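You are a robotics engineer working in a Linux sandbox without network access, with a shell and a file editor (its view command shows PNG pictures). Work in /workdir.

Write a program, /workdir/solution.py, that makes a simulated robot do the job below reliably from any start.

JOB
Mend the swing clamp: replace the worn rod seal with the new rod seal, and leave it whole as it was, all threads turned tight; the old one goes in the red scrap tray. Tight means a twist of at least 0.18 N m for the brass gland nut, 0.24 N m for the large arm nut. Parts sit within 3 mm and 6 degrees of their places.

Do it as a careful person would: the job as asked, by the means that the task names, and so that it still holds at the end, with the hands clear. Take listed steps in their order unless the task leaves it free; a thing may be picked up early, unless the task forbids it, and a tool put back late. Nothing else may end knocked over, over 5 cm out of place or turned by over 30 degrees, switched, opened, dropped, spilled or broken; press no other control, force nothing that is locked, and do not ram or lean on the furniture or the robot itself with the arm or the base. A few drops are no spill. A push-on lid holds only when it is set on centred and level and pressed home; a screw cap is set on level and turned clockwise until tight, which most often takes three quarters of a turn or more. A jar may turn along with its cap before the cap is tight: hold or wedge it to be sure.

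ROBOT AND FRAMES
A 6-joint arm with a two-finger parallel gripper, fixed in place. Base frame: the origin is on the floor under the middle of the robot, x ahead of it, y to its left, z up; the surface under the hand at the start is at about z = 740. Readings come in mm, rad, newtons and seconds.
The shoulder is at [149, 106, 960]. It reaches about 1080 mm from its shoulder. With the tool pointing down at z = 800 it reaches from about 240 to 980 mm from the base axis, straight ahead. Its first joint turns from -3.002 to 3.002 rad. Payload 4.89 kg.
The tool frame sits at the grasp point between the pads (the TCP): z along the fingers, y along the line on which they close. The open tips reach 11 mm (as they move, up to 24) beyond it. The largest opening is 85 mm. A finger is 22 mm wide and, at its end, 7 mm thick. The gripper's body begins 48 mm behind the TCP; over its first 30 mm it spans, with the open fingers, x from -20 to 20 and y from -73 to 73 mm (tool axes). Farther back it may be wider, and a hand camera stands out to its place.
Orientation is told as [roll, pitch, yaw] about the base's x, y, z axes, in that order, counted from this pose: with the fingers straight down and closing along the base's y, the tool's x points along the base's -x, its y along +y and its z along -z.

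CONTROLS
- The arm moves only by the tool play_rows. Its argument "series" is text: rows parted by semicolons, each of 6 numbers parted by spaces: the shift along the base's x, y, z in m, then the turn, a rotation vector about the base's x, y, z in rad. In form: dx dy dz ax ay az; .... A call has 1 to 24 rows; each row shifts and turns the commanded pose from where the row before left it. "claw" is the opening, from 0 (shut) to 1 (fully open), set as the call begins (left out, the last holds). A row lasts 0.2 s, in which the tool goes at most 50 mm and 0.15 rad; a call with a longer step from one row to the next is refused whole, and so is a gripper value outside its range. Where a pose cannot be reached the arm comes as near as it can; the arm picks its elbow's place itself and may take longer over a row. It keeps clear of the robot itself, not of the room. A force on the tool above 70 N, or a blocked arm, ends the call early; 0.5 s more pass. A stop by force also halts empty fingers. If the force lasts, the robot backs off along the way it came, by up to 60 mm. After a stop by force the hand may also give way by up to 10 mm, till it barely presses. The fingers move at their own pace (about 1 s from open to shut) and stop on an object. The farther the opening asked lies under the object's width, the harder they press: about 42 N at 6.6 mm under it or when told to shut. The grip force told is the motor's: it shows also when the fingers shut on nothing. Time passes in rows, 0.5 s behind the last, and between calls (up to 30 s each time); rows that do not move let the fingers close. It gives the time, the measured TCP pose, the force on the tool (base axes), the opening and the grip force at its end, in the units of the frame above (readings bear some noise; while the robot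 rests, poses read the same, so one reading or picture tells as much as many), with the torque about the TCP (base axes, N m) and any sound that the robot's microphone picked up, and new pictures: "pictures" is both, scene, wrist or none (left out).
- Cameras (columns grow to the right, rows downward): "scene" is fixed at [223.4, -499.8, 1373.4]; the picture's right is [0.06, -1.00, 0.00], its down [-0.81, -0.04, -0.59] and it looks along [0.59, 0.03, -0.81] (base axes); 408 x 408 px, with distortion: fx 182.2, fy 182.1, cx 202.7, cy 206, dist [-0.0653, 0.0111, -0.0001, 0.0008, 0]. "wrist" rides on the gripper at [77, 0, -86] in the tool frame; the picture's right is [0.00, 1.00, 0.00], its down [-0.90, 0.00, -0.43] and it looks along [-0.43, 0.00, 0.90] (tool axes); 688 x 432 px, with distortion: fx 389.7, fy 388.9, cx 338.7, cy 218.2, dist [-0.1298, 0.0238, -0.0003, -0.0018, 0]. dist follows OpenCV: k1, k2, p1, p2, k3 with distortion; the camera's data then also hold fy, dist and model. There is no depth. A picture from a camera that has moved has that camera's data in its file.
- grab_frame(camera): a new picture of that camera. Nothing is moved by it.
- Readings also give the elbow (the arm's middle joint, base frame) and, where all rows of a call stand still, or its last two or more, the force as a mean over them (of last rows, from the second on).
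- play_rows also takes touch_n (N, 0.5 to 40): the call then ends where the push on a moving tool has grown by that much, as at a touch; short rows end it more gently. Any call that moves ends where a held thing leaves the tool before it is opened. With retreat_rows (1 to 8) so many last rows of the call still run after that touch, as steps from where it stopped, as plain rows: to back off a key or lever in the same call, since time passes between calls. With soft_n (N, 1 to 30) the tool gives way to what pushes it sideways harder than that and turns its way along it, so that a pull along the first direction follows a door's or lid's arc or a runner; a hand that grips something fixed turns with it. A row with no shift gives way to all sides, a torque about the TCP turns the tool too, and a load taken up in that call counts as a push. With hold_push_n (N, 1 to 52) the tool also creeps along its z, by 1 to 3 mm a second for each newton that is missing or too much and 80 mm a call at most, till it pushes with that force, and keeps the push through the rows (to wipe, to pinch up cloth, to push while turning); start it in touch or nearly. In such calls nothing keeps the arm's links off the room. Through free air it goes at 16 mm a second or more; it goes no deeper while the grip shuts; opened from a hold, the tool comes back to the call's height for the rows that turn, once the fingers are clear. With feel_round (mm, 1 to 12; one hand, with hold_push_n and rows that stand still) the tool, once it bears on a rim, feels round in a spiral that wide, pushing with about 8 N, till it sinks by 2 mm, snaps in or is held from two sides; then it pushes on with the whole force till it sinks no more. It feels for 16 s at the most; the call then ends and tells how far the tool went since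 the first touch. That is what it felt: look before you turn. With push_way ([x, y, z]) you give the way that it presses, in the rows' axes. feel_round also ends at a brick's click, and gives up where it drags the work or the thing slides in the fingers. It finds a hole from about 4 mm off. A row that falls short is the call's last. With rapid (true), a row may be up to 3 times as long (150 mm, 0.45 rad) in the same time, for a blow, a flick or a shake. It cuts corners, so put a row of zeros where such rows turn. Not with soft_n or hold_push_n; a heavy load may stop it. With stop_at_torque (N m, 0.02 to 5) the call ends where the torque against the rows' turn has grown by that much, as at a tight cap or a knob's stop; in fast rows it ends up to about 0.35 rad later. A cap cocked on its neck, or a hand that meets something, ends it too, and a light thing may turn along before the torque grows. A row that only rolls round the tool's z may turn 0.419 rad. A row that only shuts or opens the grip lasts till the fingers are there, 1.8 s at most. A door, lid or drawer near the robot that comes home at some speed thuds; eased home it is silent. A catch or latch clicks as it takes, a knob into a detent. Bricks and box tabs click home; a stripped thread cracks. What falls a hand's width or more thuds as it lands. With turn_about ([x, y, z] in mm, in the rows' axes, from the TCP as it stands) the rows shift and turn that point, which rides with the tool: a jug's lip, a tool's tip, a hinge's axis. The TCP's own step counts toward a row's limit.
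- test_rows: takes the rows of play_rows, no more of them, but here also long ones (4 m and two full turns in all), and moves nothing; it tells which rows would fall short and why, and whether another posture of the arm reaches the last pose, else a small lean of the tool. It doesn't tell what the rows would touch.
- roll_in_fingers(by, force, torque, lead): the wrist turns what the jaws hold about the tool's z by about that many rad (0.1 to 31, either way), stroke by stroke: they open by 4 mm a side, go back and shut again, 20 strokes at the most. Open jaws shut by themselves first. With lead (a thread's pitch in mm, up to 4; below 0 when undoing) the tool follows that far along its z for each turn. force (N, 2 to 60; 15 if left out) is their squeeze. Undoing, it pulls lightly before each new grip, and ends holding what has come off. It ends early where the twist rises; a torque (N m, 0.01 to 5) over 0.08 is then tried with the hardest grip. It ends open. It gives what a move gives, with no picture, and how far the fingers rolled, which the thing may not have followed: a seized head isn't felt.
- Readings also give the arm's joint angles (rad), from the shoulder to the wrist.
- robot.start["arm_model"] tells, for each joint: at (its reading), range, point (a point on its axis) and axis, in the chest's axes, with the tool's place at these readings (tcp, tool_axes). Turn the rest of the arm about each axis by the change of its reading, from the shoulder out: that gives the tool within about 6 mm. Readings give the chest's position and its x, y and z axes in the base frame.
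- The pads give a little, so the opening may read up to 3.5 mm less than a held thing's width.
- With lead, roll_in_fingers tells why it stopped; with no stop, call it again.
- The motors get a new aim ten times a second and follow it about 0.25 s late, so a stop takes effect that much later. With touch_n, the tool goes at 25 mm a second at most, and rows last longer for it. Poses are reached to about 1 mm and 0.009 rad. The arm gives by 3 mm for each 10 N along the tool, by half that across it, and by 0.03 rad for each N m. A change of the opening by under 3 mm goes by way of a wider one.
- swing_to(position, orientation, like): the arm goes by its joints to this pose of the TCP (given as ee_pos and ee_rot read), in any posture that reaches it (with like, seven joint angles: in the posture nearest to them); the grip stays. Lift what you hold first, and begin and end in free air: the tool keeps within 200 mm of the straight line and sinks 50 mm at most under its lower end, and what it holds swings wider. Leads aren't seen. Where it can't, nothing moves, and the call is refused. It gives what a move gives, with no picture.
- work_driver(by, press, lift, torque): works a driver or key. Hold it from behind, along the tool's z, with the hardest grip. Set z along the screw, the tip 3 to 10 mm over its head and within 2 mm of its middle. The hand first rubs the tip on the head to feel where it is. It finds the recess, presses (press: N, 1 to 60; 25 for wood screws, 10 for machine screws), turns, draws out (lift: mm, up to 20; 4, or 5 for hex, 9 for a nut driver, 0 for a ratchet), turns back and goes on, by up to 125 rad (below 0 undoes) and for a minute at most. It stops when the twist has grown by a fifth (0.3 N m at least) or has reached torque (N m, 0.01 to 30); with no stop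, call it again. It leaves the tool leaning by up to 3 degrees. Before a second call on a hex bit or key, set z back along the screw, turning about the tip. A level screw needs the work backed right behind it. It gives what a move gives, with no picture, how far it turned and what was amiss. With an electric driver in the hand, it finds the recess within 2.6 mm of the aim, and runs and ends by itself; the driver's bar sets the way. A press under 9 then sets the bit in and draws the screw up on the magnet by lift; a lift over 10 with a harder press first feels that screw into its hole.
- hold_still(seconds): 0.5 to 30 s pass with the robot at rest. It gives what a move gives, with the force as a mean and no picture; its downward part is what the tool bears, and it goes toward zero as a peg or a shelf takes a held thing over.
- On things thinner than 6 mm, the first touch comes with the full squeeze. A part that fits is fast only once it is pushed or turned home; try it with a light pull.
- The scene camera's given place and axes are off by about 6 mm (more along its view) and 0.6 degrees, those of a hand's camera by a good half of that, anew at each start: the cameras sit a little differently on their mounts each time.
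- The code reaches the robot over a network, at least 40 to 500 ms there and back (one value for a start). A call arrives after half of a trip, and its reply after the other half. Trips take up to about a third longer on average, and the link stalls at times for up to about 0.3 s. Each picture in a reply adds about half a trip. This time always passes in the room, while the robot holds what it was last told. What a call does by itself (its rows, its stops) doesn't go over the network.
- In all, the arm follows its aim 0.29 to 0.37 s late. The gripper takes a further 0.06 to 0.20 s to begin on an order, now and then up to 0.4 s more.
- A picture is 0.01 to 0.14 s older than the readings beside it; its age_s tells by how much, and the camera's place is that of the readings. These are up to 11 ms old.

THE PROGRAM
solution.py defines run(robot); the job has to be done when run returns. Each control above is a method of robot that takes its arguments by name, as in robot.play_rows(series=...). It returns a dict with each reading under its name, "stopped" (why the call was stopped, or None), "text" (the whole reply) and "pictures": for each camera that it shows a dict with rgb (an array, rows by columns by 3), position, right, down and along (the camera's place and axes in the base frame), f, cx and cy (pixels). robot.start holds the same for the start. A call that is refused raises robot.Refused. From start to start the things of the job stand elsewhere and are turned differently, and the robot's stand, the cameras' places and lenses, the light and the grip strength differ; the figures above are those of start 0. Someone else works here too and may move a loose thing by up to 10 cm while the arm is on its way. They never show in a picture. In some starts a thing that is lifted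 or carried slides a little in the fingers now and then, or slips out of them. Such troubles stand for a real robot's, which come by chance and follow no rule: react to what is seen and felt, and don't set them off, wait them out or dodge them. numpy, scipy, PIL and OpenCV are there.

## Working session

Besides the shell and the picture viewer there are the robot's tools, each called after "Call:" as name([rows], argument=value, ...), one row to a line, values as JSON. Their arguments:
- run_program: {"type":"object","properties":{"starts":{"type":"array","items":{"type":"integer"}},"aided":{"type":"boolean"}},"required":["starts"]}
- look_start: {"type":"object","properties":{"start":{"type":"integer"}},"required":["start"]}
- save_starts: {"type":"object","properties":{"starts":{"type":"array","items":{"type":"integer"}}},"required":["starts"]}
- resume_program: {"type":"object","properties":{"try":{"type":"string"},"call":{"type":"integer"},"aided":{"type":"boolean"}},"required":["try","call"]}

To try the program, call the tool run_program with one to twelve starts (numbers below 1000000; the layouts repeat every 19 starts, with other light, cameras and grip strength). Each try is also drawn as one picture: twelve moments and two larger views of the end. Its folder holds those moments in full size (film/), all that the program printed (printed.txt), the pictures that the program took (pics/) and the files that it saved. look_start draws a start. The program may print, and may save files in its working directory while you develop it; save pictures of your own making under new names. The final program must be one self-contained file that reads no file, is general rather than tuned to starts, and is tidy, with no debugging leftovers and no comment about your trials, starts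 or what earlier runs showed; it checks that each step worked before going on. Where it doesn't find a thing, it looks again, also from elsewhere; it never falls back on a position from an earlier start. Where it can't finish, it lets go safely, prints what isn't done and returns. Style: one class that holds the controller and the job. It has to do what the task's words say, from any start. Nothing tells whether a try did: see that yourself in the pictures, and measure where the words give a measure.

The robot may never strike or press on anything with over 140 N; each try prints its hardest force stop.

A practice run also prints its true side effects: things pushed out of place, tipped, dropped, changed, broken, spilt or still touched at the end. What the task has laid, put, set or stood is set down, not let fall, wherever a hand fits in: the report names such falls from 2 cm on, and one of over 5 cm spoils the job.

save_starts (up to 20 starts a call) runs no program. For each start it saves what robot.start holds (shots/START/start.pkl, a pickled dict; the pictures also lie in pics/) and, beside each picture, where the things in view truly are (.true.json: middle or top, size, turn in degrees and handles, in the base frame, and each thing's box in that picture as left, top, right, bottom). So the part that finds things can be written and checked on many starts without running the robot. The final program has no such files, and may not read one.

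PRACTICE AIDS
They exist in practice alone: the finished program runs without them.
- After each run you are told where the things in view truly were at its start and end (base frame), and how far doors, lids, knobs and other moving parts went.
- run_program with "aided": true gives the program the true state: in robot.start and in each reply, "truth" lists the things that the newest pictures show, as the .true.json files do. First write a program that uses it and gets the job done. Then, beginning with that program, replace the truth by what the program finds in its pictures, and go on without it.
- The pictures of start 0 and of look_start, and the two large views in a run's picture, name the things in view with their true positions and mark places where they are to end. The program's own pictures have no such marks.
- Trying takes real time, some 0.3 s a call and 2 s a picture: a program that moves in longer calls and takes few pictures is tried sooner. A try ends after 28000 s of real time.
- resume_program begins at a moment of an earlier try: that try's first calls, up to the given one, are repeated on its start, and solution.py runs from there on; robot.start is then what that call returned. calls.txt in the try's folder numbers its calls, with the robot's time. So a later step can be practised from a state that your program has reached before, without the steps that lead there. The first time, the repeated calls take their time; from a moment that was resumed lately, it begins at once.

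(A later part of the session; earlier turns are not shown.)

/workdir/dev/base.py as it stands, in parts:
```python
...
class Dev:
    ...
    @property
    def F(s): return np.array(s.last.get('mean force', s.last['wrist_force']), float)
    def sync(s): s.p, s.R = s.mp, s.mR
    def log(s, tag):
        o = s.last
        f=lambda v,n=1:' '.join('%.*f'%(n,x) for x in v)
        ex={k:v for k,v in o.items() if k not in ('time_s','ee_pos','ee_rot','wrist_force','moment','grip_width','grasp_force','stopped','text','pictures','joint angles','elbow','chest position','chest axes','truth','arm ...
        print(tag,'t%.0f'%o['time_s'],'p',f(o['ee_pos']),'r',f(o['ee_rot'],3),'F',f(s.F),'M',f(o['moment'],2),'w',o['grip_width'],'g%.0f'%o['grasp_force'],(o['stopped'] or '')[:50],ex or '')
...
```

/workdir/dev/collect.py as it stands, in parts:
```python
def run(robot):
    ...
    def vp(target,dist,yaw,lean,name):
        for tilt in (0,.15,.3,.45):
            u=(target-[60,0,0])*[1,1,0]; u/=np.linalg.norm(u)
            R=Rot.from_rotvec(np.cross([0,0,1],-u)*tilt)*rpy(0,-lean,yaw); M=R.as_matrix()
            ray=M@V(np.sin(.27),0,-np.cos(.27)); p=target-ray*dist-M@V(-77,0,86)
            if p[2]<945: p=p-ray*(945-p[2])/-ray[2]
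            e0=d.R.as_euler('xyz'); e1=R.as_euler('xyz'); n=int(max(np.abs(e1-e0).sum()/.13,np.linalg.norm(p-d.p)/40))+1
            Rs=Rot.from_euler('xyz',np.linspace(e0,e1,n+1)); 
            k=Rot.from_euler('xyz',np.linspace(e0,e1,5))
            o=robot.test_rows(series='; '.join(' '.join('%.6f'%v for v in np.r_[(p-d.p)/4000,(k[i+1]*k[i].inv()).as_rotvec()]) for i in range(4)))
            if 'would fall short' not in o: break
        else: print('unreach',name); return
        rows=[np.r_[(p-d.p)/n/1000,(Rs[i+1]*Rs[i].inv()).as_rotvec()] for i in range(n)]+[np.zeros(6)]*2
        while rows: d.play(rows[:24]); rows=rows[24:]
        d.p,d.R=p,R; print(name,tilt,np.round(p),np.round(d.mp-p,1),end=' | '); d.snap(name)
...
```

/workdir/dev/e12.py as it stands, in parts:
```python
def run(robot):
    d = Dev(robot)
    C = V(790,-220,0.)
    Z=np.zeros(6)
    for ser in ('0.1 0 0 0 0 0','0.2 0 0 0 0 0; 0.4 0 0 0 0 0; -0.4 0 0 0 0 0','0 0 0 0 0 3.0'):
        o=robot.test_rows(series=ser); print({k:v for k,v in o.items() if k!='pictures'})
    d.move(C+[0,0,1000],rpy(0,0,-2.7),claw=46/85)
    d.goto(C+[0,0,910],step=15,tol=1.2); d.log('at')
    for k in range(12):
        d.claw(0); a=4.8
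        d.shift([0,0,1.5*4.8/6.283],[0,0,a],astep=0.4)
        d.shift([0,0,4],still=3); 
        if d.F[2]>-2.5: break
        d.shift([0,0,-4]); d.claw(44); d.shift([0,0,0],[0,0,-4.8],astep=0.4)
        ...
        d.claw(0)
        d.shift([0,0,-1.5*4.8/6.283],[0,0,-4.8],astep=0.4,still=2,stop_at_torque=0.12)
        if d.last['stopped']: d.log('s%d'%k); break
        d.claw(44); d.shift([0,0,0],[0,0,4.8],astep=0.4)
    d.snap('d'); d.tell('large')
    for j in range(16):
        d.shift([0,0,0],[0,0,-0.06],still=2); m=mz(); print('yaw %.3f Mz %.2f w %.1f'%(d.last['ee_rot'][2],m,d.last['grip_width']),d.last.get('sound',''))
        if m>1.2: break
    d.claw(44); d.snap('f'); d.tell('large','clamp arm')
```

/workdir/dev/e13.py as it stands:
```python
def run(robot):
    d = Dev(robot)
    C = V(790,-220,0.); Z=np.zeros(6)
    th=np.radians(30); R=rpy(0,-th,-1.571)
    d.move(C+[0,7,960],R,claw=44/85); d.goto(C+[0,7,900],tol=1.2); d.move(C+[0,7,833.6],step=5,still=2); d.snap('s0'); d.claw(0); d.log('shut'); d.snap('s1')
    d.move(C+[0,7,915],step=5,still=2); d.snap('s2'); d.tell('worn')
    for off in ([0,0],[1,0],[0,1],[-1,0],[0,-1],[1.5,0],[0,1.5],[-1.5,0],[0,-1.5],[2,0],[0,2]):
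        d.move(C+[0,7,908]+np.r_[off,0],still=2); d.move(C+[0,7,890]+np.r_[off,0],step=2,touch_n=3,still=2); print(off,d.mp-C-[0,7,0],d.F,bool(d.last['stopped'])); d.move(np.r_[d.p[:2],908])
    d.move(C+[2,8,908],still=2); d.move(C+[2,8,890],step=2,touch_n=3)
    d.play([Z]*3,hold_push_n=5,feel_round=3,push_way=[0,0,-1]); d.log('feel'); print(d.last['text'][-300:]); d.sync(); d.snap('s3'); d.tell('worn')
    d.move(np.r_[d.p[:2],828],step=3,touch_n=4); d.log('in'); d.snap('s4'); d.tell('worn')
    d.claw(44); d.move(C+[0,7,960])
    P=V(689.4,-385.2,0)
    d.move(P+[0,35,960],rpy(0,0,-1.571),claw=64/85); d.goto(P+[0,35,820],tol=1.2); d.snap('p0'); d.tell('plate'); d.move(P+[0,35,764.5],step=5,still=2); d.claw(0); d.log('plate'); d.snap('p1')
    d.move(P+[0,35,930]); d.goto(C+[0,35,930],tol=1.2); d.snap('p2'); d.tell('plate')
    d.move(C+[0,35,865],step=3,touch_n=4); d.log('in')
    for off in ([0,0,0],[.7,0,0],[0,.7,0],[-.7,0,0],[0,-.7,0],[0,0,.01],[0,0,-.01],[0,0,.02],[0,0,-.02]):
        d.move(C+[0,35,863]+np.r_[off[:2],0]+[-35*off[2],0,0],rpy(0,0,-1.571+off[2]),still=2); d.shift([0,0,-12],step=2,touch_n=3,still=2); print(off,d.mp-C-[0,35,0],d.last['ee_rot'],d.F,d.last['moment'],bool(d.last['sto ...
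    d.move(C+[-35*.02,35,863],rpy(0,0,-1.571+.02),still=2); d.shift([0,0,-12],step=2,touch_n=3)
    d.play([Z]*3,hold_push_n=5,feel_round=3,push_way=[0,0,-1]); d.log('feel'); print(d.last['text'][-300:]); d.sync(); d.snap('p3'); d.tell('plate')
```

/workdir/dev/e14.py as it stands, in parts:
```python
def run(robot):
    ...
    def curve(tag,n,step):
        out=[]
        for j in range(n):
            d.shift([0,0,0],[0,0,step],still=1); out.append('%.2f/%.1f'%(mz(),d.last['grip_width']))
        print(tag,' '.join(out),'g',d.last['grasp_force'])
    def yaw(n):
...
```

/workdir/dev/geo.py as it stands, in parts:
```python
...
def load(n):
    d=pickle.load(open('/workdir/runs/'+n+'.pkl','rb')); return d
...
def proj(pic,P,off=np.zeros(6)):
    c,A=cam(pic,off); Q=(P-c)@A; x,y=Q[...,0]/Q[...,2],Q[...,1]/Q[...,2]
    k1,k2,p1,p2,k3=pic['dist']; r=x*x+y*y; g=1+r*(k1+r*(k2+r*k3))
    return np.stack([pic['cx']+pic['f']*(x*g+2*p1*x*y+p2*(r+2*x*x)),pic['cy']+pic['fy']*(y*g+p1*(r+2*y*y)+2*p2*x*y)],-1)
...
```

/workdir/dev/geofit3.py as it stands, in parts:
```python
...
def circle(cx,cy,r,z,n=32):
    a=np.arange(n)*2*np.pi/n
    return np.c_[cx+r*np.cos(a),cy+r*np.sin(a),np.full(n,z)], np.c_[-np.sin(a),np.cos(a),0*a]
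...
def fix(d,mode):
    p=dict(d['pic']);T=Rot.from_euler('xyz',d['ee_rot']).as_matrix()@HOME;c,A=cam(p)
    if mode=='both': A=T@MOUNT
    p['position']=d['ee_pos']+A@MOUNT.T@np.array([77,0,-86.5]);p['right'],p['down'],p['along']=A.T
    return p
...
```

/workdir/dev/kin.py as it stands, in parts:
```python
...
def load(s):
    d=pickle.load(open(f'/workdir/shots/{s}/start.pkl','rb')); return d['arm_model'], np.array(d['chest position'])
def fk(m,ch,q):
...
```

```bash
cd /workdir; cat > dev/col.py <<'EOF'
import sys; sys.path.insert(0,'dev')
from geo import *
def chroma(pic):
    L=np.log(cv2.GaussianBlur(pic['rgb'].astype(np.float32),(0,0),1.0)+6)
    return np.dstack([L[...,1]-L[...,0],L[...,2]-L[...,1],L[...,1]])
def samp(pic,c,P):
    u=np.round(proj(pic,np.array(P,float))).astype(int); ok=(u[:,0]>=0)&(u[:,0]<c.shape[1])&(u[:,1]>=0)&(u[:,1]<c.shape[0]); return c[u[ok,1],u[ok,0]]
def ring(x,y,z,r): a=np.arange(16)*np.pi/8; return np.c_[x+r*np.cos(a),y+r*np.sin(a),np.full(16,z)]
f=lambda v:' '.join('%5.2f'%x for x in v)
print('   wood | wood p1 | wood p99 | arm | brass | Nut | seal | plate | base | tray')
for s in range(1,13):
    d=load(f'018_start{s}/o0'); T={t['name']:t for t in d['truth']}; C=np.array(T['gland plate']['centre'])-[0,0,75]; pic=d['pic']; c=chroma(pic)
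    g=np.mgrid[-220:-115:5,-300:300:5].reshape(2,-1).T; P=C+np.c_[g,0*g[:,0]]; S=np.array(T['new rod seal']['centre']); P=P[np.linalg.norm(P-S,axis=1)>45]
    W=samp(pic,c,P); w=np.median(W,0); m=lambda P:f(np.median(samp(pic,c,P),0)-w)
    print(s,f(w),'|',f(np.percentile(W,1,0)-w),'|',f(np.percentile(W,99,0)-w),'|',m(C+ring(-45,0,143,8)),'|',m(C+ring(0,46,102,8)),'|',m(C+ring(0,0,163,10)),'|',m(ring(*S[:2],758,14.5)),'|',m(C+ring(-17,35,84,4)),'|',m(C+ring(-70,50,10,8)),'|',m(C+ring(20,240,4,20)))
d=load('009_start0/b2'); pic=d['pic']; c=chroma(pic); C=np.array([790,-220,740.]); w=np.median(samp(pic,c,C+ring(-60,160,0,30)),0)
print('worn',f(np.median(samp(pic,c,ring(810,12,762,14.5)),0)-w))
d=load('008_start0/b2'); pic=d['pic']; c=chroma(pic); print('worn',f(np.median(samp(pic,c,C+ring(0,0,78,14.5)),0)-w))
EOF
python dev/col.py
```

```text
   wood | wood p1 | wood p99 | arm | brass | Nut | seal | plate | base | tray
1 -0.20 -0.37  4.91 | -0.05 -0.04 -0.27 |  0.02  0.07  0.20 | -0.00 -1.52  0.33 | -0.06 -0.47 -0.50 |  0.18  0.33 -0.89 |  0.67 -0.11  0.15 |  0.15  0.32 -0.35 |  0.22  0.25 -0.06 | -0.99  0.17 -1.06
2 -0.19 -0.36  4.95 | -0.04 -0.04 -0.33 |  0.02  0.08  0.18 | -0.00 -1.39  0.31 | -0.05 -0.55 -0.57 |  0.19  0.33 -0.91 |  0.74 -0.17  0.09 |  0.15  0.31 -0.49 |  0.22  0.24 -0.12 | -1.01  0.17 -1.13
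3 -0.24 -0.35  4.92 | -0.04 -0.03 -0.26 |  0.02  0.05  0.14 | -0.00 -1.38  0.34 | -0.06 -0.64 -0.50 |  0.19  0.33 -0.86 |  0.85 -0.25  0.07 |  0.15  0.31 -0.32 |  0.23  0.24 -0.12 | -0.99  0.19 -1.00
4 -0.20 -0.35  4.78 | -0.03 -0.03 -0.17 |  0.04  0.05  0.17 |  0.00 -1.51  0.29 | -0.03 -0.08 -0.28 |  0.09  0.21 -0.86 |  0.60 -0.12 -0.25 |  0.16  0.32 -0.52 |  0.24  0.24 -0.06 | -0.99  0.18 -1.04
5 -0.22 -0.37  4.84 | -0.04 -0.03 -0.20 |  0.03  0.05  0.15 | -0.00 -1.39  0.36 | -0.06 -0.65 -0.52 |  0.19  0.35 -0.88 |  0.79 -0.19  0.10 |  0.16  0.32 -0.21 |  0.23  0.25 -0.02 | -0.99  0.18 -0.98
6 -0.23 -0.34  4.88 | -0.04 -0.04 -0.36 |  0.03  0.06  0.19 | -0.01 -1.38  0.29 | -0.05 -0.58 -0.61 |  0.19  0.32 -0.94 |  0.89 -0.31 -0.27 |  0.15  0.30 -0.39 |  0.23  0.23 -0.17 | -1.00  0.17 -1.12
7 -0.25 -0.41  5.12 | -0.03 -0.04 -0.30 |  0.02  0.06  0.18 |  0.07 -1.15  0.27 | -0.06 -0.64 -0.54 |  0.17  0.33 -0.94 |  0.80 -0.27  0.02 |  0.14  0.31 -0.35 |  0.21  0.23 -0.14 | -0.97  0.18 -1.05
8 -0.17 -0.30  4.97 | -0.04 -0.04 -0.21 |  0.02  0.06  0.15 |  0.01 -1.44  0.32 | -0.06 -0.12 -0.35 |  0.17  0.31 -0.89 |  0.61 -0.25 -0.28 |  0.15  0.31 -0.47 |  0.23  0.24 -0.05 | -1.01  0.19 -1.03
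9 -0.13 -0.24  5.00 | -0.04 -0.04 -0.32 |  0.03  0.07  0.16 | -0.01 -1.18  0.32 | -0.05 -0.51 -0.57 |  0.19  0.32 -0.87 |  0.69 -0.24  0.01 |  0.15  0.30 -0.39 |  0.22  0.23 -0.11 | -1.00  0.18 -1.06
10 -0.15 -0.31  5.04 | -0.04 -0.04 -0.30 |  0.02  0.07  0.15 | -0.01 -1.26  0.29 | -0.06 -0.64 -0.63 |  0.19  0.33 -0.92 |  0.85 -0.23  0.03 |  0.15  0.30 -0.36 |  0.22  0.23 -0.12 | -0.99  0.18 -1.08
11 -0.19 -0.38  4.90 | -0.04 -0.04 -0.38 |  0.03  0.07  0.19 | -0.01 -1.51  0.29 | -0.05 -0.14 -0.39 |  0.16  0.31 -0.92 |  0.57 -0.26 -0.23 |  0.15  0.30 -0.57 |  0.23  0.24 -0.15 | -1.03  0.16 -1.13
12 -0.23 -0.35  4.73 | -0.04 -0.04 -0.29 |  0.03  0.05  0.16 |  0.00 -1.29  0.28 | -0.04 -0.41 -0.56 |  0.18  0.32 -0.94 |  0.84 -0.28 -0.23 |  0.16  0.31 -0.43 |  0.23  0.25 -0.13 | -1.03  0.18 -1.12
worn -0.80  0.23 -0.83
worn -0.12  0.06 -0.57
```

```bash
cd /workdir; df -h . | tail -1; cat > dev/main.py <<'EOF'
"""Mends the swing clamp: takes it apart, swaps the rod seal and builds it up again.

Lengths are in mm, angles in rad, and poses are 4 x 4 matrices. The hand frame sits at the
grasp point, with z pointing away from the fingertips and the camera on its -x side. The
clamp frame sits on the table under the rod, with the clamp arm pointing along its -x.
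"""
from itertools import product
from types import SimpleNamespace

import cv2
import numpy as np
from numpy.linalg import inv, norm
from scipy.spatial.transform import Rotation

QUARTER = np.pi / 2
TURN = 2 * np.pi


# ---------------------------------------------------------------------------- geometry

def frame(position=(0, 0, 0), yaw=0.0, pitch=0.0, roll=0.0):
    pose = np.eye(4)
    pose[:3, :3] = Rotation.from_euler('xyz', [roll, pitch, yaw]).as_matrix()
    pose[:3, 3] = position
    return pose


def angles(pose):
    """Roll, pitch and yaw of a pose."""
    return Rotation.from_matrix(pose[:3, :3]).as_euler('xyz')


def raised(pose, height):
    return frame((0, 0, height)) @ pose


def swung(pose, pivot, rotation):
    """The pose turned about a point by a rotation vector."""
    turn = np.eye(4)
    turn[:3, :3] = Rotation.from_rotvec(rotation).as_matrix()
    return frame(pivot) @ turn @ frame(-np.asarray(pivot)) @ pose


def nudged(pose, axes, steps):
    """The pose moved by shifts and rotation vectors (..., 6) that are given in these axes."""
    steps = np.asarray(steps, float)
    turns = Rotation.from_rotvec(steps[..., 3:] @ axes.T).as_matrix()
    poses = np.broadcast_to(pose, steps.shape[:-1] + (4, 4)).copy()
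    poses[..., :3, :3] = turns @ pose[:3, :3]
    poses[..., :3, 3] += steps[..., :3] @ axes.T
    return poses


def difference(goal, start):
    """Shift and rotation vector, in base axes, that lead from one pose to another."""
    turn = Rotation.from_matrix(goal[:3, :3] @ start[:3, :3].T).as_rotvec()
    return np.r_[goal[:3, 3] - start[:3, 3], turn]


def between(start, goal, step, turn):
    """Poses from start to goal; the yaw never wraps, so the wrist keeps within its range."""
    ends = [np.r_[pose[:3, 3], angles(pose)[::-1]] for pose in (start, goal)]
    span = ends[1] - ends[0]
    count = max(1, int(np.ceil(max(norm(span[:3]) / step, np.abs(span[3:]).sum() / turn))))
    return [frame(at[:3], *at[3:]) for at in np.linspace(*ends, count + 1)[1:]]


def place(pose, points):
    """Points taken from the frame of a pose, or of each in a stack of poses, to its parent."""
    if pose.ndim == 2:
        return np.asarray(points, float) @ pose[:3, :3].T + pose[:3, 3]
    return points @ pose[:, :3, :3].transpose(0, 2, 1) + pose[:, None, :3, 3]


def plan_distance(solid, x, y):
    """Signed distance from the rounded rectangle that is the ground plan of a solid."""
    middle_x, middle_y, half_x, half_y, corner = solid[:5]
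    out_x = np.abs(x - middle_x) - half_x + corner
    out_y = np.abs(y - middle_y) - half_y + corner
    outside = np.hypot(np.maximum(out_x, 0), np.maximum(out_y, 0))
    return outside + np.minimum(np.maximum(out_x, out_y), 0) - corner


def solid_distance(solid, points):
    height = np.maximum(points[..., 2] - solid[6], solid[5] - points[..., 2])
    sideways = plan_distance(solid, points[..., 0], points[..., 1])
    return np.hypot(np.maximum(sideways, 0), np.maximum(height, 0))


def is_hidden(points, eye, solids):
    """Which points lie behind one of the solids as seen from the eye."""
    hidden = np.zeros(len(points), bool)
    rays = eye - points
    for solid in solids:
        levels = (np.array([solid[5] + 0.3, solid[6] - 1.2]) - points[:, 2:]) / rays[:, 2:]
        enter, leave = np.maximum(levels.min(1), 0), np.minimum(levels.max(1), 1)
        along = np.linspace(enter, leave, 16)
        depth = plan_distance(solid, points[:, 0] + along * rays[:, 0],
                              points[:, 1] + along * rays[:, 1])
        hidden |= (leave > enter) & (depth.min(0) < -0.6)
    return hidden


def drum(x, y, radius, bottom, top):
    """A round solid. A solid is (x, y, half x, half y, corner radius, bottom, top)."""
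    return x, y, radius, radius, radius, bottom, top


def ring(x, y, radius, z, count=32):
    """A round edge: rows of a point and its tangent."""
    around = np.arange(count) * TURN / count
    cos, sin, ones = np.cos(around), np.sin(around), np.ones(count)
    return np.c_[x + radius * cos, y + radius * sin, z * ones, -sin, cos, 0 * ones]


def border(x, y, half_x, half_y, corner, z, step=4.0):
    """The straight edges of a rounded rectangle: rows of a point and its tangent."""
    def ticks(half):
        return np.linspace(-half, half, int(2 * half / step) + 2)
    rows = [(x + at, y + side * half_y, z, 1, 0, 0)
            for side in (-1, 1) for at in ticks(half_x - corner)]
    rows += [(x + side * half_x, y + at, z, 0, 1, 0)
             for side in (-1, 1) for at in ticks(half_y - corner)]
    return np.array(rows, float)


def flanks(solid, eye, count=6):
    """The two upright outlines of a drum as seen from the eye."""
    x, y, radius, _, _, bottom, top = solid
    towards = np.arctan2(eye[1] - y, eye[0] - x)
    aside = np.arccos(min(1.0, radius / np.hypot(eye[0] - x, eye[1] - y)))
    return np.array([(x + radius * np.cos(angle), y + radius * np.sin(angle), z, 0, 0, 1)
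                     for angle in (towards - aside, towards + aside)
                     for z in np.linspace(bottom + 2, top - 2, count)])


def shape(solids, edges=(), drums=()):
    """Solids hide and obstruct; edges and the flanks of the drums are looked for in pictures."""
    return SimpleNamespace(solids=list(solids), drums=list(drums),
                           edges=np.vstack([np.zeros((0, 6)), *edges]))


def patches_of(colour, x, half_x, half_y, z):
    """Weighted colour patches that respond to a blot of this size with nothing like it around.

    A patch is (colour, weight, x, y, half x, half y, z).
    """
    near, far = (half_x + 6) * (half_y + 6), (half_x + 16) * (half_y + 16)
    return [(colour, 1.0, x, 0, 0.9 * half_x, 0.9 * half_y, z),
            (colour, near / (far - near), x, 0, half_x + 6, half_y + 6, z),
            (colour, -far / (far - near), x, 0, half_x + 16, half_y + 16, z)]


# ---------------------------------------------------------------------------- the things

STUD_Y = 46.0
POST = drum(-72, 0, 6, 14, 108)
BODY = shape(
    [(-22.7, 0, 72, 74.5, 2, 0, 10), drum(0, 0, 30, 10, 54), (0, 0, 24.5, 59.5, 12, 54, 66),
     (40, 0, 14, 22, 0, 20, 36), POST, drum(-72, 0, 11, 108, 120), drum(0, 0, 10, 66, 127),
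     (0, 0, 6, 6, 1, 127, 141), drum(0, 0, 5, 141, 154),
     drum(0, STUD_Y, 4, 66, 93.5), drum(0, -STUD_Y, 4, 66, 93.5)],
    [border(-22.7, 0, 71.9, 74.5, 5, 9.7), border(-43, 0, 6.1, 35.1, 2, 10)], [POST])
SEAL = shape(
    [drum(0, 0, 18, 0, 18)],
    [ring(0, 0, 18, z, 48) for z in (2.5, 4.3, 12.6, 14.4)]
    + [ring(0, 0, 17.4, 17.4, 48), ring(0, 0, 10.8, 17.3)], [drum(0, 0, 18, 0, 18)])
PLATE = shape(
    [(0, 0, 25, 60, 12, 0, 18)],
    [border(0, 0, 24.7, 59.7, 15, 17.7), border(0, 0, 24.7, 59.7, 15, 0.5, 8),
     ring(0, 0, 11.1, 18), ring(0, STUD_Y, 5, 18, 20), ring(0, -STUD_Y, 5, 18, 20)])
ARM = shape(
    [(-35, 0, 50, 15, 8, 0, 16)],
    [border(-35, 0, 49.7, 14.7, 9, 15.6), border(-35, 0, 49.7, 14.7, 9, 0.5, 8),
     border(0, 0, 6.8, 6.8, 1.5, 16, 1.5)])
GLAND_NUT = shape(
    [drum(0, 0, 11.8, 0, 18)],
    [ring(0, 0, 11.6, 17.5), ring(0, 0, 11.6, 0.5), ring(0, 0, 4.45, 18, 24)],
    [drum(0, 0, 11.8, 0, 18)])
ARM_NUT = shape(
    [drum(0, 0, 15.8, 0, 20)],
    [ring(0, 0, 15.6, 19.5), ring(0, 0, 15.6, 0.5), ring(0, 0, 5.33, 20, 24)],
    [drum(0, 0, 15.8, 0, 20)])
TRAY = shape([(side * 49, 0, 2, 65, 0, 0, 30) for side in (-1, 1)]
             + [(0, side * 64, 50, 2, 0, 0, 30) for side in (-1, 1)])
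TRAY_FLOOR = 4.0
TRAY_PATCHES = patches_of('red', 0, 50, 65, 20)
CLAMP_PATCHES = patches_of('yellow', -35, 50, 15, 140) + [
    ('dark', 0.3, 0, 0, 10, 10, 160), ('wood', 0.4, -125, 0, 15, 70, 0),
    ('grey', 0.3, -65, 50, 22, 18, 10), ('grey', 0.3, -65, -50, 22, 18, 10)]

TABLE_GUESS = 740.0     # the table's height until it has been measured
TRANSIT = 202.0         # the grasp point travels this high over the table, clear of the clamp
YAW_RANGE = (-2.8, 2.1)
THREAD_TURNS = 6.0
MAP_CELL, MAP_HALF = 4.0, 440.0
EDGE_CONTRAST = 0.015
ATTEMPTS = 5


class ClampMender:
    """The controller of arm, gripper and cameras, and the job that is done with them."""

    def __init__(self, robot):
        self.robot = robot
        self.state = robot.start
        self.aim = self.hand
        self.setbacks = (RuntimeError, robot.Refused)
        self.nominal_mount = inv(self.hand) @ self.given_camera(robot.start['pictures']['wrist'])
        self.mount = self.nominal_mount
        self.table = TABLE_GUESS
        self.clamp = self.tray = self.held = self.in_hand = None
        self.free = np.zeros((int(2 * MAP_HALF / MAP_CELL) + 1,) * 2, np.uint8)

        sideways = (-QUARTER, QUARTER)
        nut_holds = [frame((0, 0, 27), yaw) for yaw in sideways]
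        seal_holds = [frame(yaw=yaw) @ frame((-7, 0, 33.6), pitch=-np.pi / 6) for yaw in sideways]
        self.arm_nut = self.part(
            'large arm nut', ARM_NUT, 'dark', (0, 0, 143), [frame((0, 0, 27), -0.3)],
            width=(28, 33.5), opening=45, hover=30, lead=1.5, stroke=3 * QUARTER, twist=0.24)
        self.gland_nuts = [self.part(
            'brass gland nut', GLAND_NUT, 'brass', (0, side * STUD_Y, 84), nut_holds,
            width=(20.5, 25.5), opening=34, hover=23, lead=1.25, stroke=QUARTER, twist=0.18)
            for side in (1, -1)]
        self.arm = self.part(
            'clamp arm', ARM, 'yellow', (0, 0, 127),
            [frame((-35, 0, 25), yaw) for yaw in (0, np.pi)], width=(28, 32.5), opening=46,
            hover=48, round=False, rest=frame((0, 0, 1.3), pitch=0.09))
        self.plate = self.part(
            'gland plate', PLATE, 'steel', (0, 0, 66),
            [frame(yaw=yaw) @ frame((-35, 0, 23.5)) for yaw in sideways],
            width=(47.5, 52.5), opening=62, hover=102, round=False)
        self.worn_seal, self.new_seal = [self.part(
            name, SEAL, colour, (0, 0, 60), seal_holds, width=(32, 38), opening=46, hover=106)
            for name, colour in (('worn rod seal', 'brown'), ('new rod seal', 'green'))]
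        self.stack = [self.plate, *self.gland_nuts, self.arm, self.arm_nut]
        self.parts = [self.worn_seal, self.new_seal, *self.stack]

    @staticmethod
    def part(name, form, colour, seat, holds, **details):
        """A part of the clamp.

        seat: its place in the clamp frame; holds: hand poses, in its frame, that fit in there;
        width: what the grip may read on it; hover: how far above its seat it is free;
        rest: how it lies on the table; lead, stroke and twist: for nuts only.
        """
        x, _, half_x, half_y, _, _, top = form.solids[0]
        known = dict(name=name, shape=form, colour=colour, seat=frame(seat), holds=holds,
                     patches=patches_of(colour, x, half_x, half_y, top / 2),
                     round=True, rest=frame(), lead=None, pose=None)
        return SimpleNamespace(**{**known, **details})

    # ------------------------------------------------------------------------ moving

    @property
    def hand(self):
        return frame(self.state['ee_pos'], *self.state['ee_rot'][::-1])

    @property
    def width(self):
        return self.state['grip_width']

    @property
    def pull(self):
        """The downward force on the tool."""
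        return -self.state.get('mean force', self.state['wrist_force'])[2]

    def series(self, poses):
        rows = [difference(goal, start) for start, goal in zip([self.aim, *poses], poses)]
        return '; '.join(' '.join(f'{value:.7f}' for value in np.r_[row[:3] / 1000, row[3:]])
                         for row in rows)

    def follow(self, poses, opening=None, **options):
        """Plays one row for each pose. Tells whether the hand got to the last without a stop."""
        if opening is not None:
            options['claw'] = min(1.0, opening / 85)
        for first in range(0, len(poses), 24):
            start, some = self.aim, poses[first:first + 24]
            self.state = self.robot.play_rows(series=self.series(some), **options)
            self.aim = some[-1]
            stopped = self.state['stopped']
            if stopped and 'touch_n' in options:
                way = difference(self.aim, start)[:3]
                short = difference(self.hand, self.aim)[:3] @ way / max(way @ way, 1e-9)
                self.aim = frame(way * short) @ self.aim
            elif stopped or 'hold_push_n' in options:
                self.aim = self.hand
            if self.held and self.width < self.held.width[0] - 4:
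                lost, self.held = self.held, None
                lost.pose = self.hand @ self.in_hand
                raise RuntimeError(f'the {lost.name} slipped out of the fingers')
            if stopped:
                return False
        return True

    def move(self, goal, step=40.0, rest=0, **options):
        return self.follow(between(self.aim, goal, step, 0.14) + [goal] * rest, **options)

    def feel_to(self, goal, force=4.0, step=4.0):
        """Moves slowly until the goal or a touch. Returns how far above the goal it ended."""
        self.move(goal, step, touch_n=force)
        return self.hand[2, 3] - goal[2, 3]

    def settle(self):
        """Takes out what is left between the aim and the measured pose."""
        goal = self.aim
        for _ in range(3):
            error = difference(goal, self.hand)
            if norm(error[:3]) < 1.0 and norm(error[3:]) < 0.007:
                return
            self.aim = self.hand
            if not self.move(goal, rest=2):
                raise RuntimeError('the hand is blocked')

    def outward(self, pose):
        """The level direction from the robot to a pose."""
        way = (pose[:3, 3] - self.robot.start['arm_model']['point'][0]) * [1, 1, 0]
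        return way / norm(way)

    def can_reach(self, pose):
        if not YAW_RANGE[0] <= angles(pose)[2] <= YAW_RANGE[1]:
            return False
        beyond = frame(3 * self.outward(pose)) @ pose
        reply = self.robot.test_rows(series=self.series(between(self.aim, beyond, 500, 1.0)))
        return 'would fall short' not in reply

    def within_reach(self, pose, pivot=None):
        """The pose, leaned towards the robot about the pivot as far as its reach asks for."""
        pivot = pose[:3, 3] if pivot is None else pivot
        for lean in (0.0, 0.12, 0.25, 0.4, 0.55):
            leaned = swung(pose, pivot, lean * np.cross(self.outward(pose), [0, 0, 1]))
            if self.can_reach(leaned):
                return leaned
        raise RuntimeError('a place is out of reach')

    def overhead(self, pose):
        """The way point at travelling height over a pose; none if it is high enough itself."""
        missing = self.table + TRANSIT - pose[2, 3]
        return [self.within_reach(raised(pose, missing))] if missing > 12 else []

    def travel(self, goal, opening=None):
        """Goes up, across and down to a goal in free air."""
        way = [goal]
        if norm(difference(goal, self.aim)[[0, 1, 3, 4, 5]] * [1, 1, 60, 60, 60]) > 12:
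            way = self.overhead(self.aim) + self.overhead(goal) + way
        for point in way:
            last = point is goal
            if not self.move(point, 25 if last else 40, rest=2 * last, opening=opening):
                raise RuntimeError('the hand was stopped on its way')
        self.settle()

    def spin(self, axis, angle, lead=0.0, step=0.13):
        """Poses that screw the hand about the upright axis through a point."""
        turns = np.linspace(0, angle, int(np.ceil(abs(angle) / step)) + 1)[1:]
        return [raised(swung(self.aim, axis, (0, 0, turn)), lead * turn / TURN) for turn in turns]

    def grip(self, part):
        self.follow([self.aim], opening=0)
        if not part.width[0] <= self.width <= part.width[1]:
            self.follow([self.aim], opening=part.opening)
            raise RuntimeError(f'the fingers did not close on the {part.name}')

    def take(self, part):
        """Notes that the part, which is gripped, goes with the hand from now on."""
        self.held, self.in_hand, part.pose = part, inv(self.hand) @ part.pose, None

    def release(self):
        part, self.held = self.held, None
        part.pose = self.hand @ self.in_hand
        self.follow([self.aim], opening=part.opening)

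    def lift(self, height):
        """Draws the hand straight up, giving way where what it holds binds."""
        top = self.aim[2, 3] + height
        for _ in range(4):
            if self.move(raised(self.aim, top - self.aim[2, 3]), 5, touch_n=15):
                return
            self.aim = self.hand
        raise RuntimeError('the hand cannot be drawn up')

    # ------------------------------------------------------------------------ pictures

    @staticmethod
    def given_camera(picture):
        axes = np.array([picture['right'], picture['down'], picture['along']]).T
        pose = frame(picture['position'])
        pose[:3, :3] = Rotation.from_matrix(axes).as_matrix()
        return pose

    @staticmethod
    def colour_masks(rgb):
        """Colour classes, judged against the wood of the table so that a cast cancels out."""
        level = np.log(cv2.GaussianBlur(rgb.astype(np.float32), (0, 0), 0.9) + 6)
        tones = np.dstack([np.diff(level, axis=2), level[..., 1]])
        woody = (np.abs(tones[..., 0] + 0.21) < 0.14) & (np.abs(tones[..., 1] + 0.36) < 0.2)
        woody &= tones[..., 2] > 4
        wood = np.median(tones[woody], axis=0) if woody.sum() > 500 else [-0.2, -0.35, 4.9]
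        green, blue, light = np.moveaxis(tones - wood, 2, 0)
        grey = (blue > 0.16) & (np.abs(green - 0.19) < 0.16)
        masks = dict(
            wood=(np.abs(green) < 0.1) & (np.abs(blue) < 0.14) & (light > -1.1),
            grey=grey, steel=grey & (light > -0.85), dark=(blue > 0.12) & (light < -0.55),
            yellow=(blue < -0.7) & (np.abs(green) < 0.3), green=green > 0.36, red=green < -0.6,
            brass=(blue < -0.18) & (np.abs(green) < 0.3),
            brown=(np.abs(green + 0.3) < 0.22) & (light < -0.25))
        return {name: mask.astype(np.float32) for name, mask in masks.items()}

    def read(self, picture, hand=None):
        """A picture prepared for searching. The hand's camera rides on its calibrated mount."""
        rgb = np.asarray(picture['rgb'])
        view = SimpleNamespace(
            hand=hand, camera=self.given_camera(picture) if hand is None else hand @ self.mount,
            focus=np.array([picture['f'], picture.get('fy', picture['f'])]),
            middle=np.array([picture['cx'], picture['cy']]), dist=picture.get('dist', [0] * 5),
            shade=cv2.GaussianBlur(np.sqrt(rgb.astype(np.float32) / 255), (0, 0), 0.6),
            colours=self.colour_masks(rgb), clear=np.zeros(rgb.shape[:2], np.float32))
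        view.clear[4:-4, 4:-4] = 1
        if hand is not None:
            self.blank(view, view.clear, self.finger_solids(self.width), hand)
            for mask in view.colours.values():
                mask *= view.clear
        return view

    def look(self):
        """Takes a picture with the hand's camera and notes where the table is free."""
        self.follow([self.aim], pictures='wrist')
        picture = self.state['pictures']['wrist']
        hand = self.given_camera(picture) @ inv(self.nominal_mount)
        hand[:3, 3] = self.state['ee_pos']
        view = self.read(picture, hand)
        if self.clamp is not None:
            self.update_map(view)
        return view

    def look_at(self, target, distance, yaw=0.0, lean=0.0):
        """Looks at a point from travelling height or above, over the fingertips."""
        pose = frame(yaw=np.clip((yaw + np.pi) % TURN - np.pi, -2.6, 1.9), pitch=-lean)
        ray = pose[:3, :3] @ [np.sin(0.27), 0, -np.cos(0.27)]
        pose[:3, 3] = target - distance * ray - pose[:3, :3] @ self.mount[:3, 3]
        pose = self.within_reach(pose, target)
        self.travel(raised(pose, max(0.0, self.table + TRANSIT - pose[2, 3])), opening=85)
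        return self.look()

    @staticmethod
    def project(view, points, camera=None):
        camera = view.camera if camera is None else camera
        local = (points - camera[:3, 3]) @ camera[:3, :3]
        depth = np.maximum(local[..., 2], 1.0)
        x, y = np.clip(local[..., 0] / depth, -2, 2), np.clip(local[..., 1] / depth, -2, 2)
        k1, k2, p1, p2, k3 = view.dist
        square = x * x + y * y
        gain = 1 + square * (k1 + square * (k2 + square * k3))
        bent = np.stack([x * gain + 2 * p1 * x * y + p2 * (square + 2 * x * x),
                         y * gain + 2 * p2 * x * y + p1 * (square + 2 * y * y)], axis=-1)
        return view.middle + view.focus * bent

    @staticmethod
    def sample(image, pixels, method=cv2.INTER_LINEAR):
        grid = pixels.reshape(-1, pixels.shape[-2], 2).astype(np.float32)
        return cv2.remap(image, grid, None, method).reshape(pixels.shape[:-1] + image.shape[2:])

    @staticmethod
    def fingertip(opening):
        """How far the tips reach beyond the grasp point."""
        return np.interp(opening, [24, 36, 50, 65, 85], [24, 23.1, 20.8, 17.5, 11])

    def finger_solids(self, opening):
        tip, gap = -self.fingertip(opening), opening / 2
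        return [solid for side in (-1, 1) for solid in (
            (0, side * (gap + 4.5), 11.5, 4.5, 0, tip - 0.5, tip + 38),
            (0, side * (gap + 13), 14, 7, 0, tip + 16, tip + 38),
            (0, side * (gap + 40), 20, 37, 0, tip + 36, 48))]

    def blank(self, view, image, solids, pose, margin=0.0):
        """Sets to zero what the solids cover in an image."""
        for x, y, half_x, half_y, _, bottom, top in solids:
            corners = np.array(list(product((-1, 0, 1), repeat=3))) * (
                np.array([half_x, half_y, (top - bottom) / 2]) + margin)
            pixels = self.project(view, place(pose, corners + [x, y, (top + bottom) / 2]))
            cv2.fillConvexPoly(image, cv2.convexHull(np.round(pixels).astype(np.int32)), 0)

    def things(self, but=None):
        """Shape and pose of all that is known to stand on the table."""
        known = [(BODY, self.clamp), (TRAY, self.tray)]
        known += [(part.shape, part.pose) for part in self.parts if part is not but]
        return [(form, pose) for form, pose in known if pose is not None]

    def colour_peaks(self, view, patches, centre, radius, cell, yaws, count):
        """The best matches of colour patches on the table: (score, pose), best first."""
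        ticks = np.arange(-radius, radius + cell, cell)
        grid = np.stack(np.meshgrid(ticks, ticks, [0.0], indexing='ij'), axis=-1)[:, :, 0]
        peaks = []
        for yaw in yaws:
            origin, score = frame((*centre[:2], self.table), yaw), 0
            for colour, weight, x, y, half_x, half_y, z in patches:
                pixels = self.project(view, place(origin, grid + [x, y, z]))
                size = [2 * int(half / cell) + 1 for half in (half_y, half_x)]
                score = score + weight * cv2.blur(self.sample(view.colours[colour], pixels), size)
            for _ in range(count):
                best = np.unravel_index(np.argmax(score), score.shape)
                peaks.append((score[best], origin @ frame(grid[best])))
                score[norm(grid - grid[best], axis=2) < 20] = -np.inf
        kept = []
        for score, pose in sorted(peaks, key=lambda peak: -peak[0]):
            if all(norm(pose[:2, 3] - other[:2, 3]) > 20 for _, other in kept):
                kept.append((score, pose))
        return kept[:count]

    def visible_edges(self, view, form, pose, others):
        """The edge points of a shape that show, with their pixels and normals in the picture."""
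        eye = view.camera[:3, 3]
        edges = np.vstack([form.edges] + [flanks(solid, place(inv(pose), eye))
                                          for solid in form.drums])
        points = place(pose, edges[:, :3])
        pixels = self.project(view, points)
        along = self.project(view, place(pose, edges[:, :3] + 0.1 * edges[:, 3:])) - pixels
        normals = along[:, ::-1] * [-1, 1] / np.maximum(norm(along, axis=1, keepdims=True), 1e-9)
        shown = self.sample(view.clear, pixels) > 0.99
        for other, at in [(form, pose), *others]:
            shown &= ~is_hidden(place(inv(at), points), place(inv(at), eye), other.solids)
        return edges[shown, :3], pixels[shown], normals[shown]

    def scan(self, view, form, pose, others, axes, ranges):
        """Of the poses on a grid around this one, the one whose edges have most contrast."""
        points, _, normals = self.visible_edges(view, form, pose, others)
        if len(points) < 10:
            return pose
        soft = cv2.GaussianBlur(view.shade, (0, 0), 1.0)
        poses = nudged(pose, axes, list(product(*ranges)))
        pixels = self.project(view, place(poses, points))
        contrast = norm(self.sample(soft, pixels + normals) - self.sample(soft, pixels - normals),
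                        axis=2)
        return poses[np.argmax(np.sqrt(contrast).mean(axis=1))]

    def nearest_edges(self, view, pixels, normals, reach):
        """Along each normal, the offset of the best edge within reach, and its contrast."""
        offsets = np.arange(-reach - 1, reach + 1.01, 0.5)
        line = pixels[:, None] + offsets[:, None] * normals[:, None]
        aside = (normals[:, ::-1] * [-1, 1])[:, None]
        profile = np.mean([self.sample(view.shade, line + shift * aside, cv2.INTER_CUBIC)
                           for shift in (-1, 0, 1)], axis=0)
        slope = norm(profile[:, 2:] - profile[:, :-2], axis=2)
        before, here, after = slope[:, :-2], slope[:, 1:-1], slope[:, 2:]
        peaks = here * (here >= before) * (here >= after)
        best = np.arange(len(pixels)), np.argmax(peaks * np.exp(-(offsets[2:-2] / reach) ** 2), 1)
        fine = 0.25 * (before - after) / np.minimum(before - 2 * here + after, -1e-6)
        return offsets[2:-2][best[1]] + np.clip(fine[best], -0.5, 0.5), peaks[best]

    def fit(self, views, form, pose, others, axes, spread, reaches=(3, 2.5, 2, 2)):
        """Fits the edges of a shape to pictures.

        spread says how far the pose may shift and turn in the given axes; six more values let
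        the camera move on its mount. Returns the pose, the share of edge points that were
        found in place, and the change of the mount.
        """
        spread = np.r_[spread, np.zeros(12 - len(spread))]
        free, values, quality = np.flatnonzero(spread), np.zeros(12), 0.0
        cameras = [view.camera for view in views]

        def unpack(scaled):
            steps = scaled * spread
            return nudged(pose, axes, steps[:6]), nudged(np.eye(4), np.eye(3), steps[6:])

        def misfit(scaled):
            at, change = unpack(scaled)
            return np.concatenate([
                ((self.project(view, place(at, points), camera @ change) - found) * normals).sum(1)
                for view, camera, points, found, normals in matches])

        for reach in reaches:
            at, change = unpack(values)
            matches, shown = [], 0
            for view, camera in zip(views, cameras):
                view.camera = camera @ change
                points, pixels, normals = self.visible_edges(view, form, at, others)
                if len(points):
                    offsets, contrast = self.nearest_edges(view, pixels, normals, reach)
                    good, shown = contrast > EDGE_CONTRAST, shown + len(points)
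                    found = pixels + offsets[:, None] * normals
                    matches.append((view, camera, points[good], found[good], normals[good]))
            if sum(len(match[2]) for match in matches) < 15:
                return pose, 0.0, np.eye(4)
            error = left = misfit(values)
            slopes = np.array([(misfit(values + 0.01 * np.eye(12)[index]) - error) / 0.01
                               for index in free]).T
            for _ in range(12):
                weighted = slopes.T / (1 + (left / max(0.4, reach / 5)) ** 2)
                step = -np.linalg.solve(weighted @ slopes + np.eye(len(free)),
                                        weighted @ error + values[free])
                left = error + slopes @ step
            values[free] += step
            quality = np.sum(np.abs(left) < 0.8) / max(shown, 40)
        at, change = unpack(values)
        return at, quality, change

    # ------------------------------------------------------------------------ finding things

    def find_clamp(self):
        """Finds the clamp, and calibrates the hand's camera on it from several sides."""
        solids, edges, drums = list(BODY.solids), [BODY.edges], list(BODY.drums)
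        for part in self.stack:
            x, y, z = part.seat[:3, 3]
            offset = np.array([x, y, 0, 0, 0, z, z])
            solids += [solid + offset for solid in part.shape.solids]
            drums += [solid + offset for solid in part.shape.drums]
            edges.append(part.shape.edges + [x, y, z, 0, 0, 0])
        whole = shape(solids, edges, drums)
        yaws = np.arange(0, TURN, TURN / 36)
        scene = self.read(self.robot.start['pictures']['scene'])
        places = [pose[:2, 3] for _, pose in
                  self.colour_peaks(scene, CLAMP_PATCHES, (700, 0), 750, 6.0, yaws, 3)]
        places += list(product((750, 500), (0, -350, 350)))
        for x, y in places:
            try:
                view = self.look_at(np.array([x, y, self.table + 60]), 420)
            except RuntimeError:
                continue
            score, pose = self.colour_peaks(view, CLAMP_PATCHES, (x, y), 360, 3.0, yaws, 1)[0]
            if score > 1.2 and self.calibrate(whole, view, pose):
                for part in (self.worn_seal, *self.stack):
                    part.pose = self.clamp @ part.seat
                return
        raise RuntimeError('the clamp was not found')

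    def calibrate(self, whole, view, pose):
        shifts = np.arange(-9, 9.1, 1.5)
        pose = self.scan(view, whole, pose, [], np.eye(3), [
            shifts, shifts, (-10, 0, 10), [0], [0], np.arange(-0.12, 0.13, 0.03)])
        pose, quality, _ = self.fit([view], whole, pose, [], np.eye(3), (5, 5, 10, 0, 0, 0.05))
        if quality < 0.4:
            return False
        views = []
        for yaw, lean in ((0, 0.55), (-1.2, 0.3), (-2.3, 0), (0, 0), (1.0, 0.45), (1.8, 0)):
            views.append(self.look_at(place(pose, (-20, 0, 65)), 260, angles(pose)[2] + yaw, lean))
        pose, quality, change = self.fit(
            views, whole, pose, [], np.eye(3), (5, 5, 8, 0, 0, 0.03, 4, 4, 7, 0.01, 0.01, 0.01),
            reaches=(14, 12, 10, 8, 6, 5, 4, 3, 3, 2.5, 2, 2))
        if quality < 0.5:
            return False
        self.clamp, self.table, self.mount = pose, pose[2, 3], self.mount @ change
        return True

    def survey(self):
        """Yields wide views of the table around the clamp."""
        ahead = self.outward(self.clamp)
        heading = np.arctan2(ahead[1], ahead[0]) / 4
        for x, y, yaw in ((-110, 0, 0), (-50, 150, -QUARTER), (-50, -150, QUARTER),
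                          (-120, 230, 0), (-120, -230, 0), (90, 0, 0)):
            target = place(frame(self.clamp[:3, 3], heading), (x, y, 0))
            yield self.look_at(target, 410, heading + yaw)

    def update_map(self, view):
        """Marks the cells of the table that this view shows as bare wood or as taken."""
        known = view.clear.copy()
        self.blank(view, known, BODY.solids[1:], self.clamp, 3)
        if self.held:
            self.blank(view, known, self.held.shape.solids, view.hand @ self.in_hand, 7)
        ticks = np.arange(len(self.free)) * MAP_CELL - MAP_HALF
        cells = np.stack(np.meshgrid(ticks, ticks, [0.0], indexing='ij'), axis=-1)[:, :, 0]
        cells += self.clamp[:3, 3]
        pixels = self.project(view, cells)
        rays = view.camera[:3, 3] - cells
        seen = (self.sample(known, pixels) > 0.99) & (norm(rays, axis=2) < 1.5 * rays[..., 2])
        wood = cv2.medianBlur(view.colours['wood'], 3)
        self.free[seen] = self.sample(wood, pixels)[seen] > 0.5

    def room(self, points):
        """How far the points are, in plan, from table that is not known to be bare."""
        distance = cv2.distanceTransform(self.free, cv2.DIST_L2, 5) * MAP_CELL
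        cells = (points[..., :2] - self.clamp[:2, 3] + MAP_HALF) / MAP_CELL
        return self.sample(distance, cells[..., ::-1])

    def spot_tray(self, view, centre, radius):
        score, pose = self.colour_peaks(view, TRAY_PATCHES, centre, radius, 3.0,
                                        np.arange(-QUARTER, QUARTER, np.pi / 24), 1)[0]
        if score > 0.7:
            self.tray = pose
        return score > 0.7

    def match_lying(self, view, part, pose, spread):
        """Fits a part that lies within the spread of this pose. Returns quality and pose."""
        others, shifts = self.things(but=part), np.linspace(-spread, spread, 15)
        axes = frame(yaw=angles(pose)[2])[:3, :3]
        turns = [0] if part.round else np.linspace(-1, 1, 9) * spread / 60
        pose = self.scan(view, part.shape, pose, others, axes,
                         [shifts, shifts, [0], [0], [0], turns])
        pose, quality, _ = self.fit([view], part.shape, pose, others, axes,
                                    (3, 3, 0.2, 0, 0, 0 if part.round else 0.05))
        return quality, pose

    def spot(self, view, part, centre, radius):
        """Looks in a view for a part that lies on the table; of two alike, for the nearer."""
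        yaws = [0] if part.round else np.arange(0, np.pi, np.pi / 18)
        middle = frame((part.shape.solids[0][0], 0, 0))
        found = []
        for score, pose in self.colour_peaks(view, part.patches, centre, radius, 2.0, yaws, 3):
            if score < 0.25:
                break
            for turn in (0,) if part.round else (0, np.pi):
                guess = pose @ middle @ frame(yaw=turn) @ inv(middle) @ part.rest
                quality, fitted = self.match_lying(view, part, guess, 7)
                rank = quality - norm(fitted[:2, 3] - centre[:2]) / 300 * part.round
                if part.pose is not None and not part.round:
                    rank += 0.02 * fitted[:3, 0] @ part.pose[:3, 0]
                if quality > 0.5:
                    found.append((rank, fitted))
        if found:
            part.pose = max(found, key=lambda match: match[0])[1]
        return bool(found)

    def locate(self, part):
        """Finds a loose part: where it was last known to be, else all around the clamp."""
        last = (self.clamp if part.pose is None else part.pose)[:3, 3].copy()
        last[2] = self.table
        if self.spot(self.look_at(last, 300), part, last, 150):
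            return
        for view in self.survey():
            if self.spot(view, part, last, 450):
                return
        raise RuntimeError(f'the {part.name} was not found')

    def height_on_seat(self, part, view):
        """How far above its seat the part shows on the clamp; None if it is not there."""
        seat, others = self.clamp @ part.seat, self.things(but=part)
        top = THREAD_TURNS * part.lead + 4 if part.lead else 8
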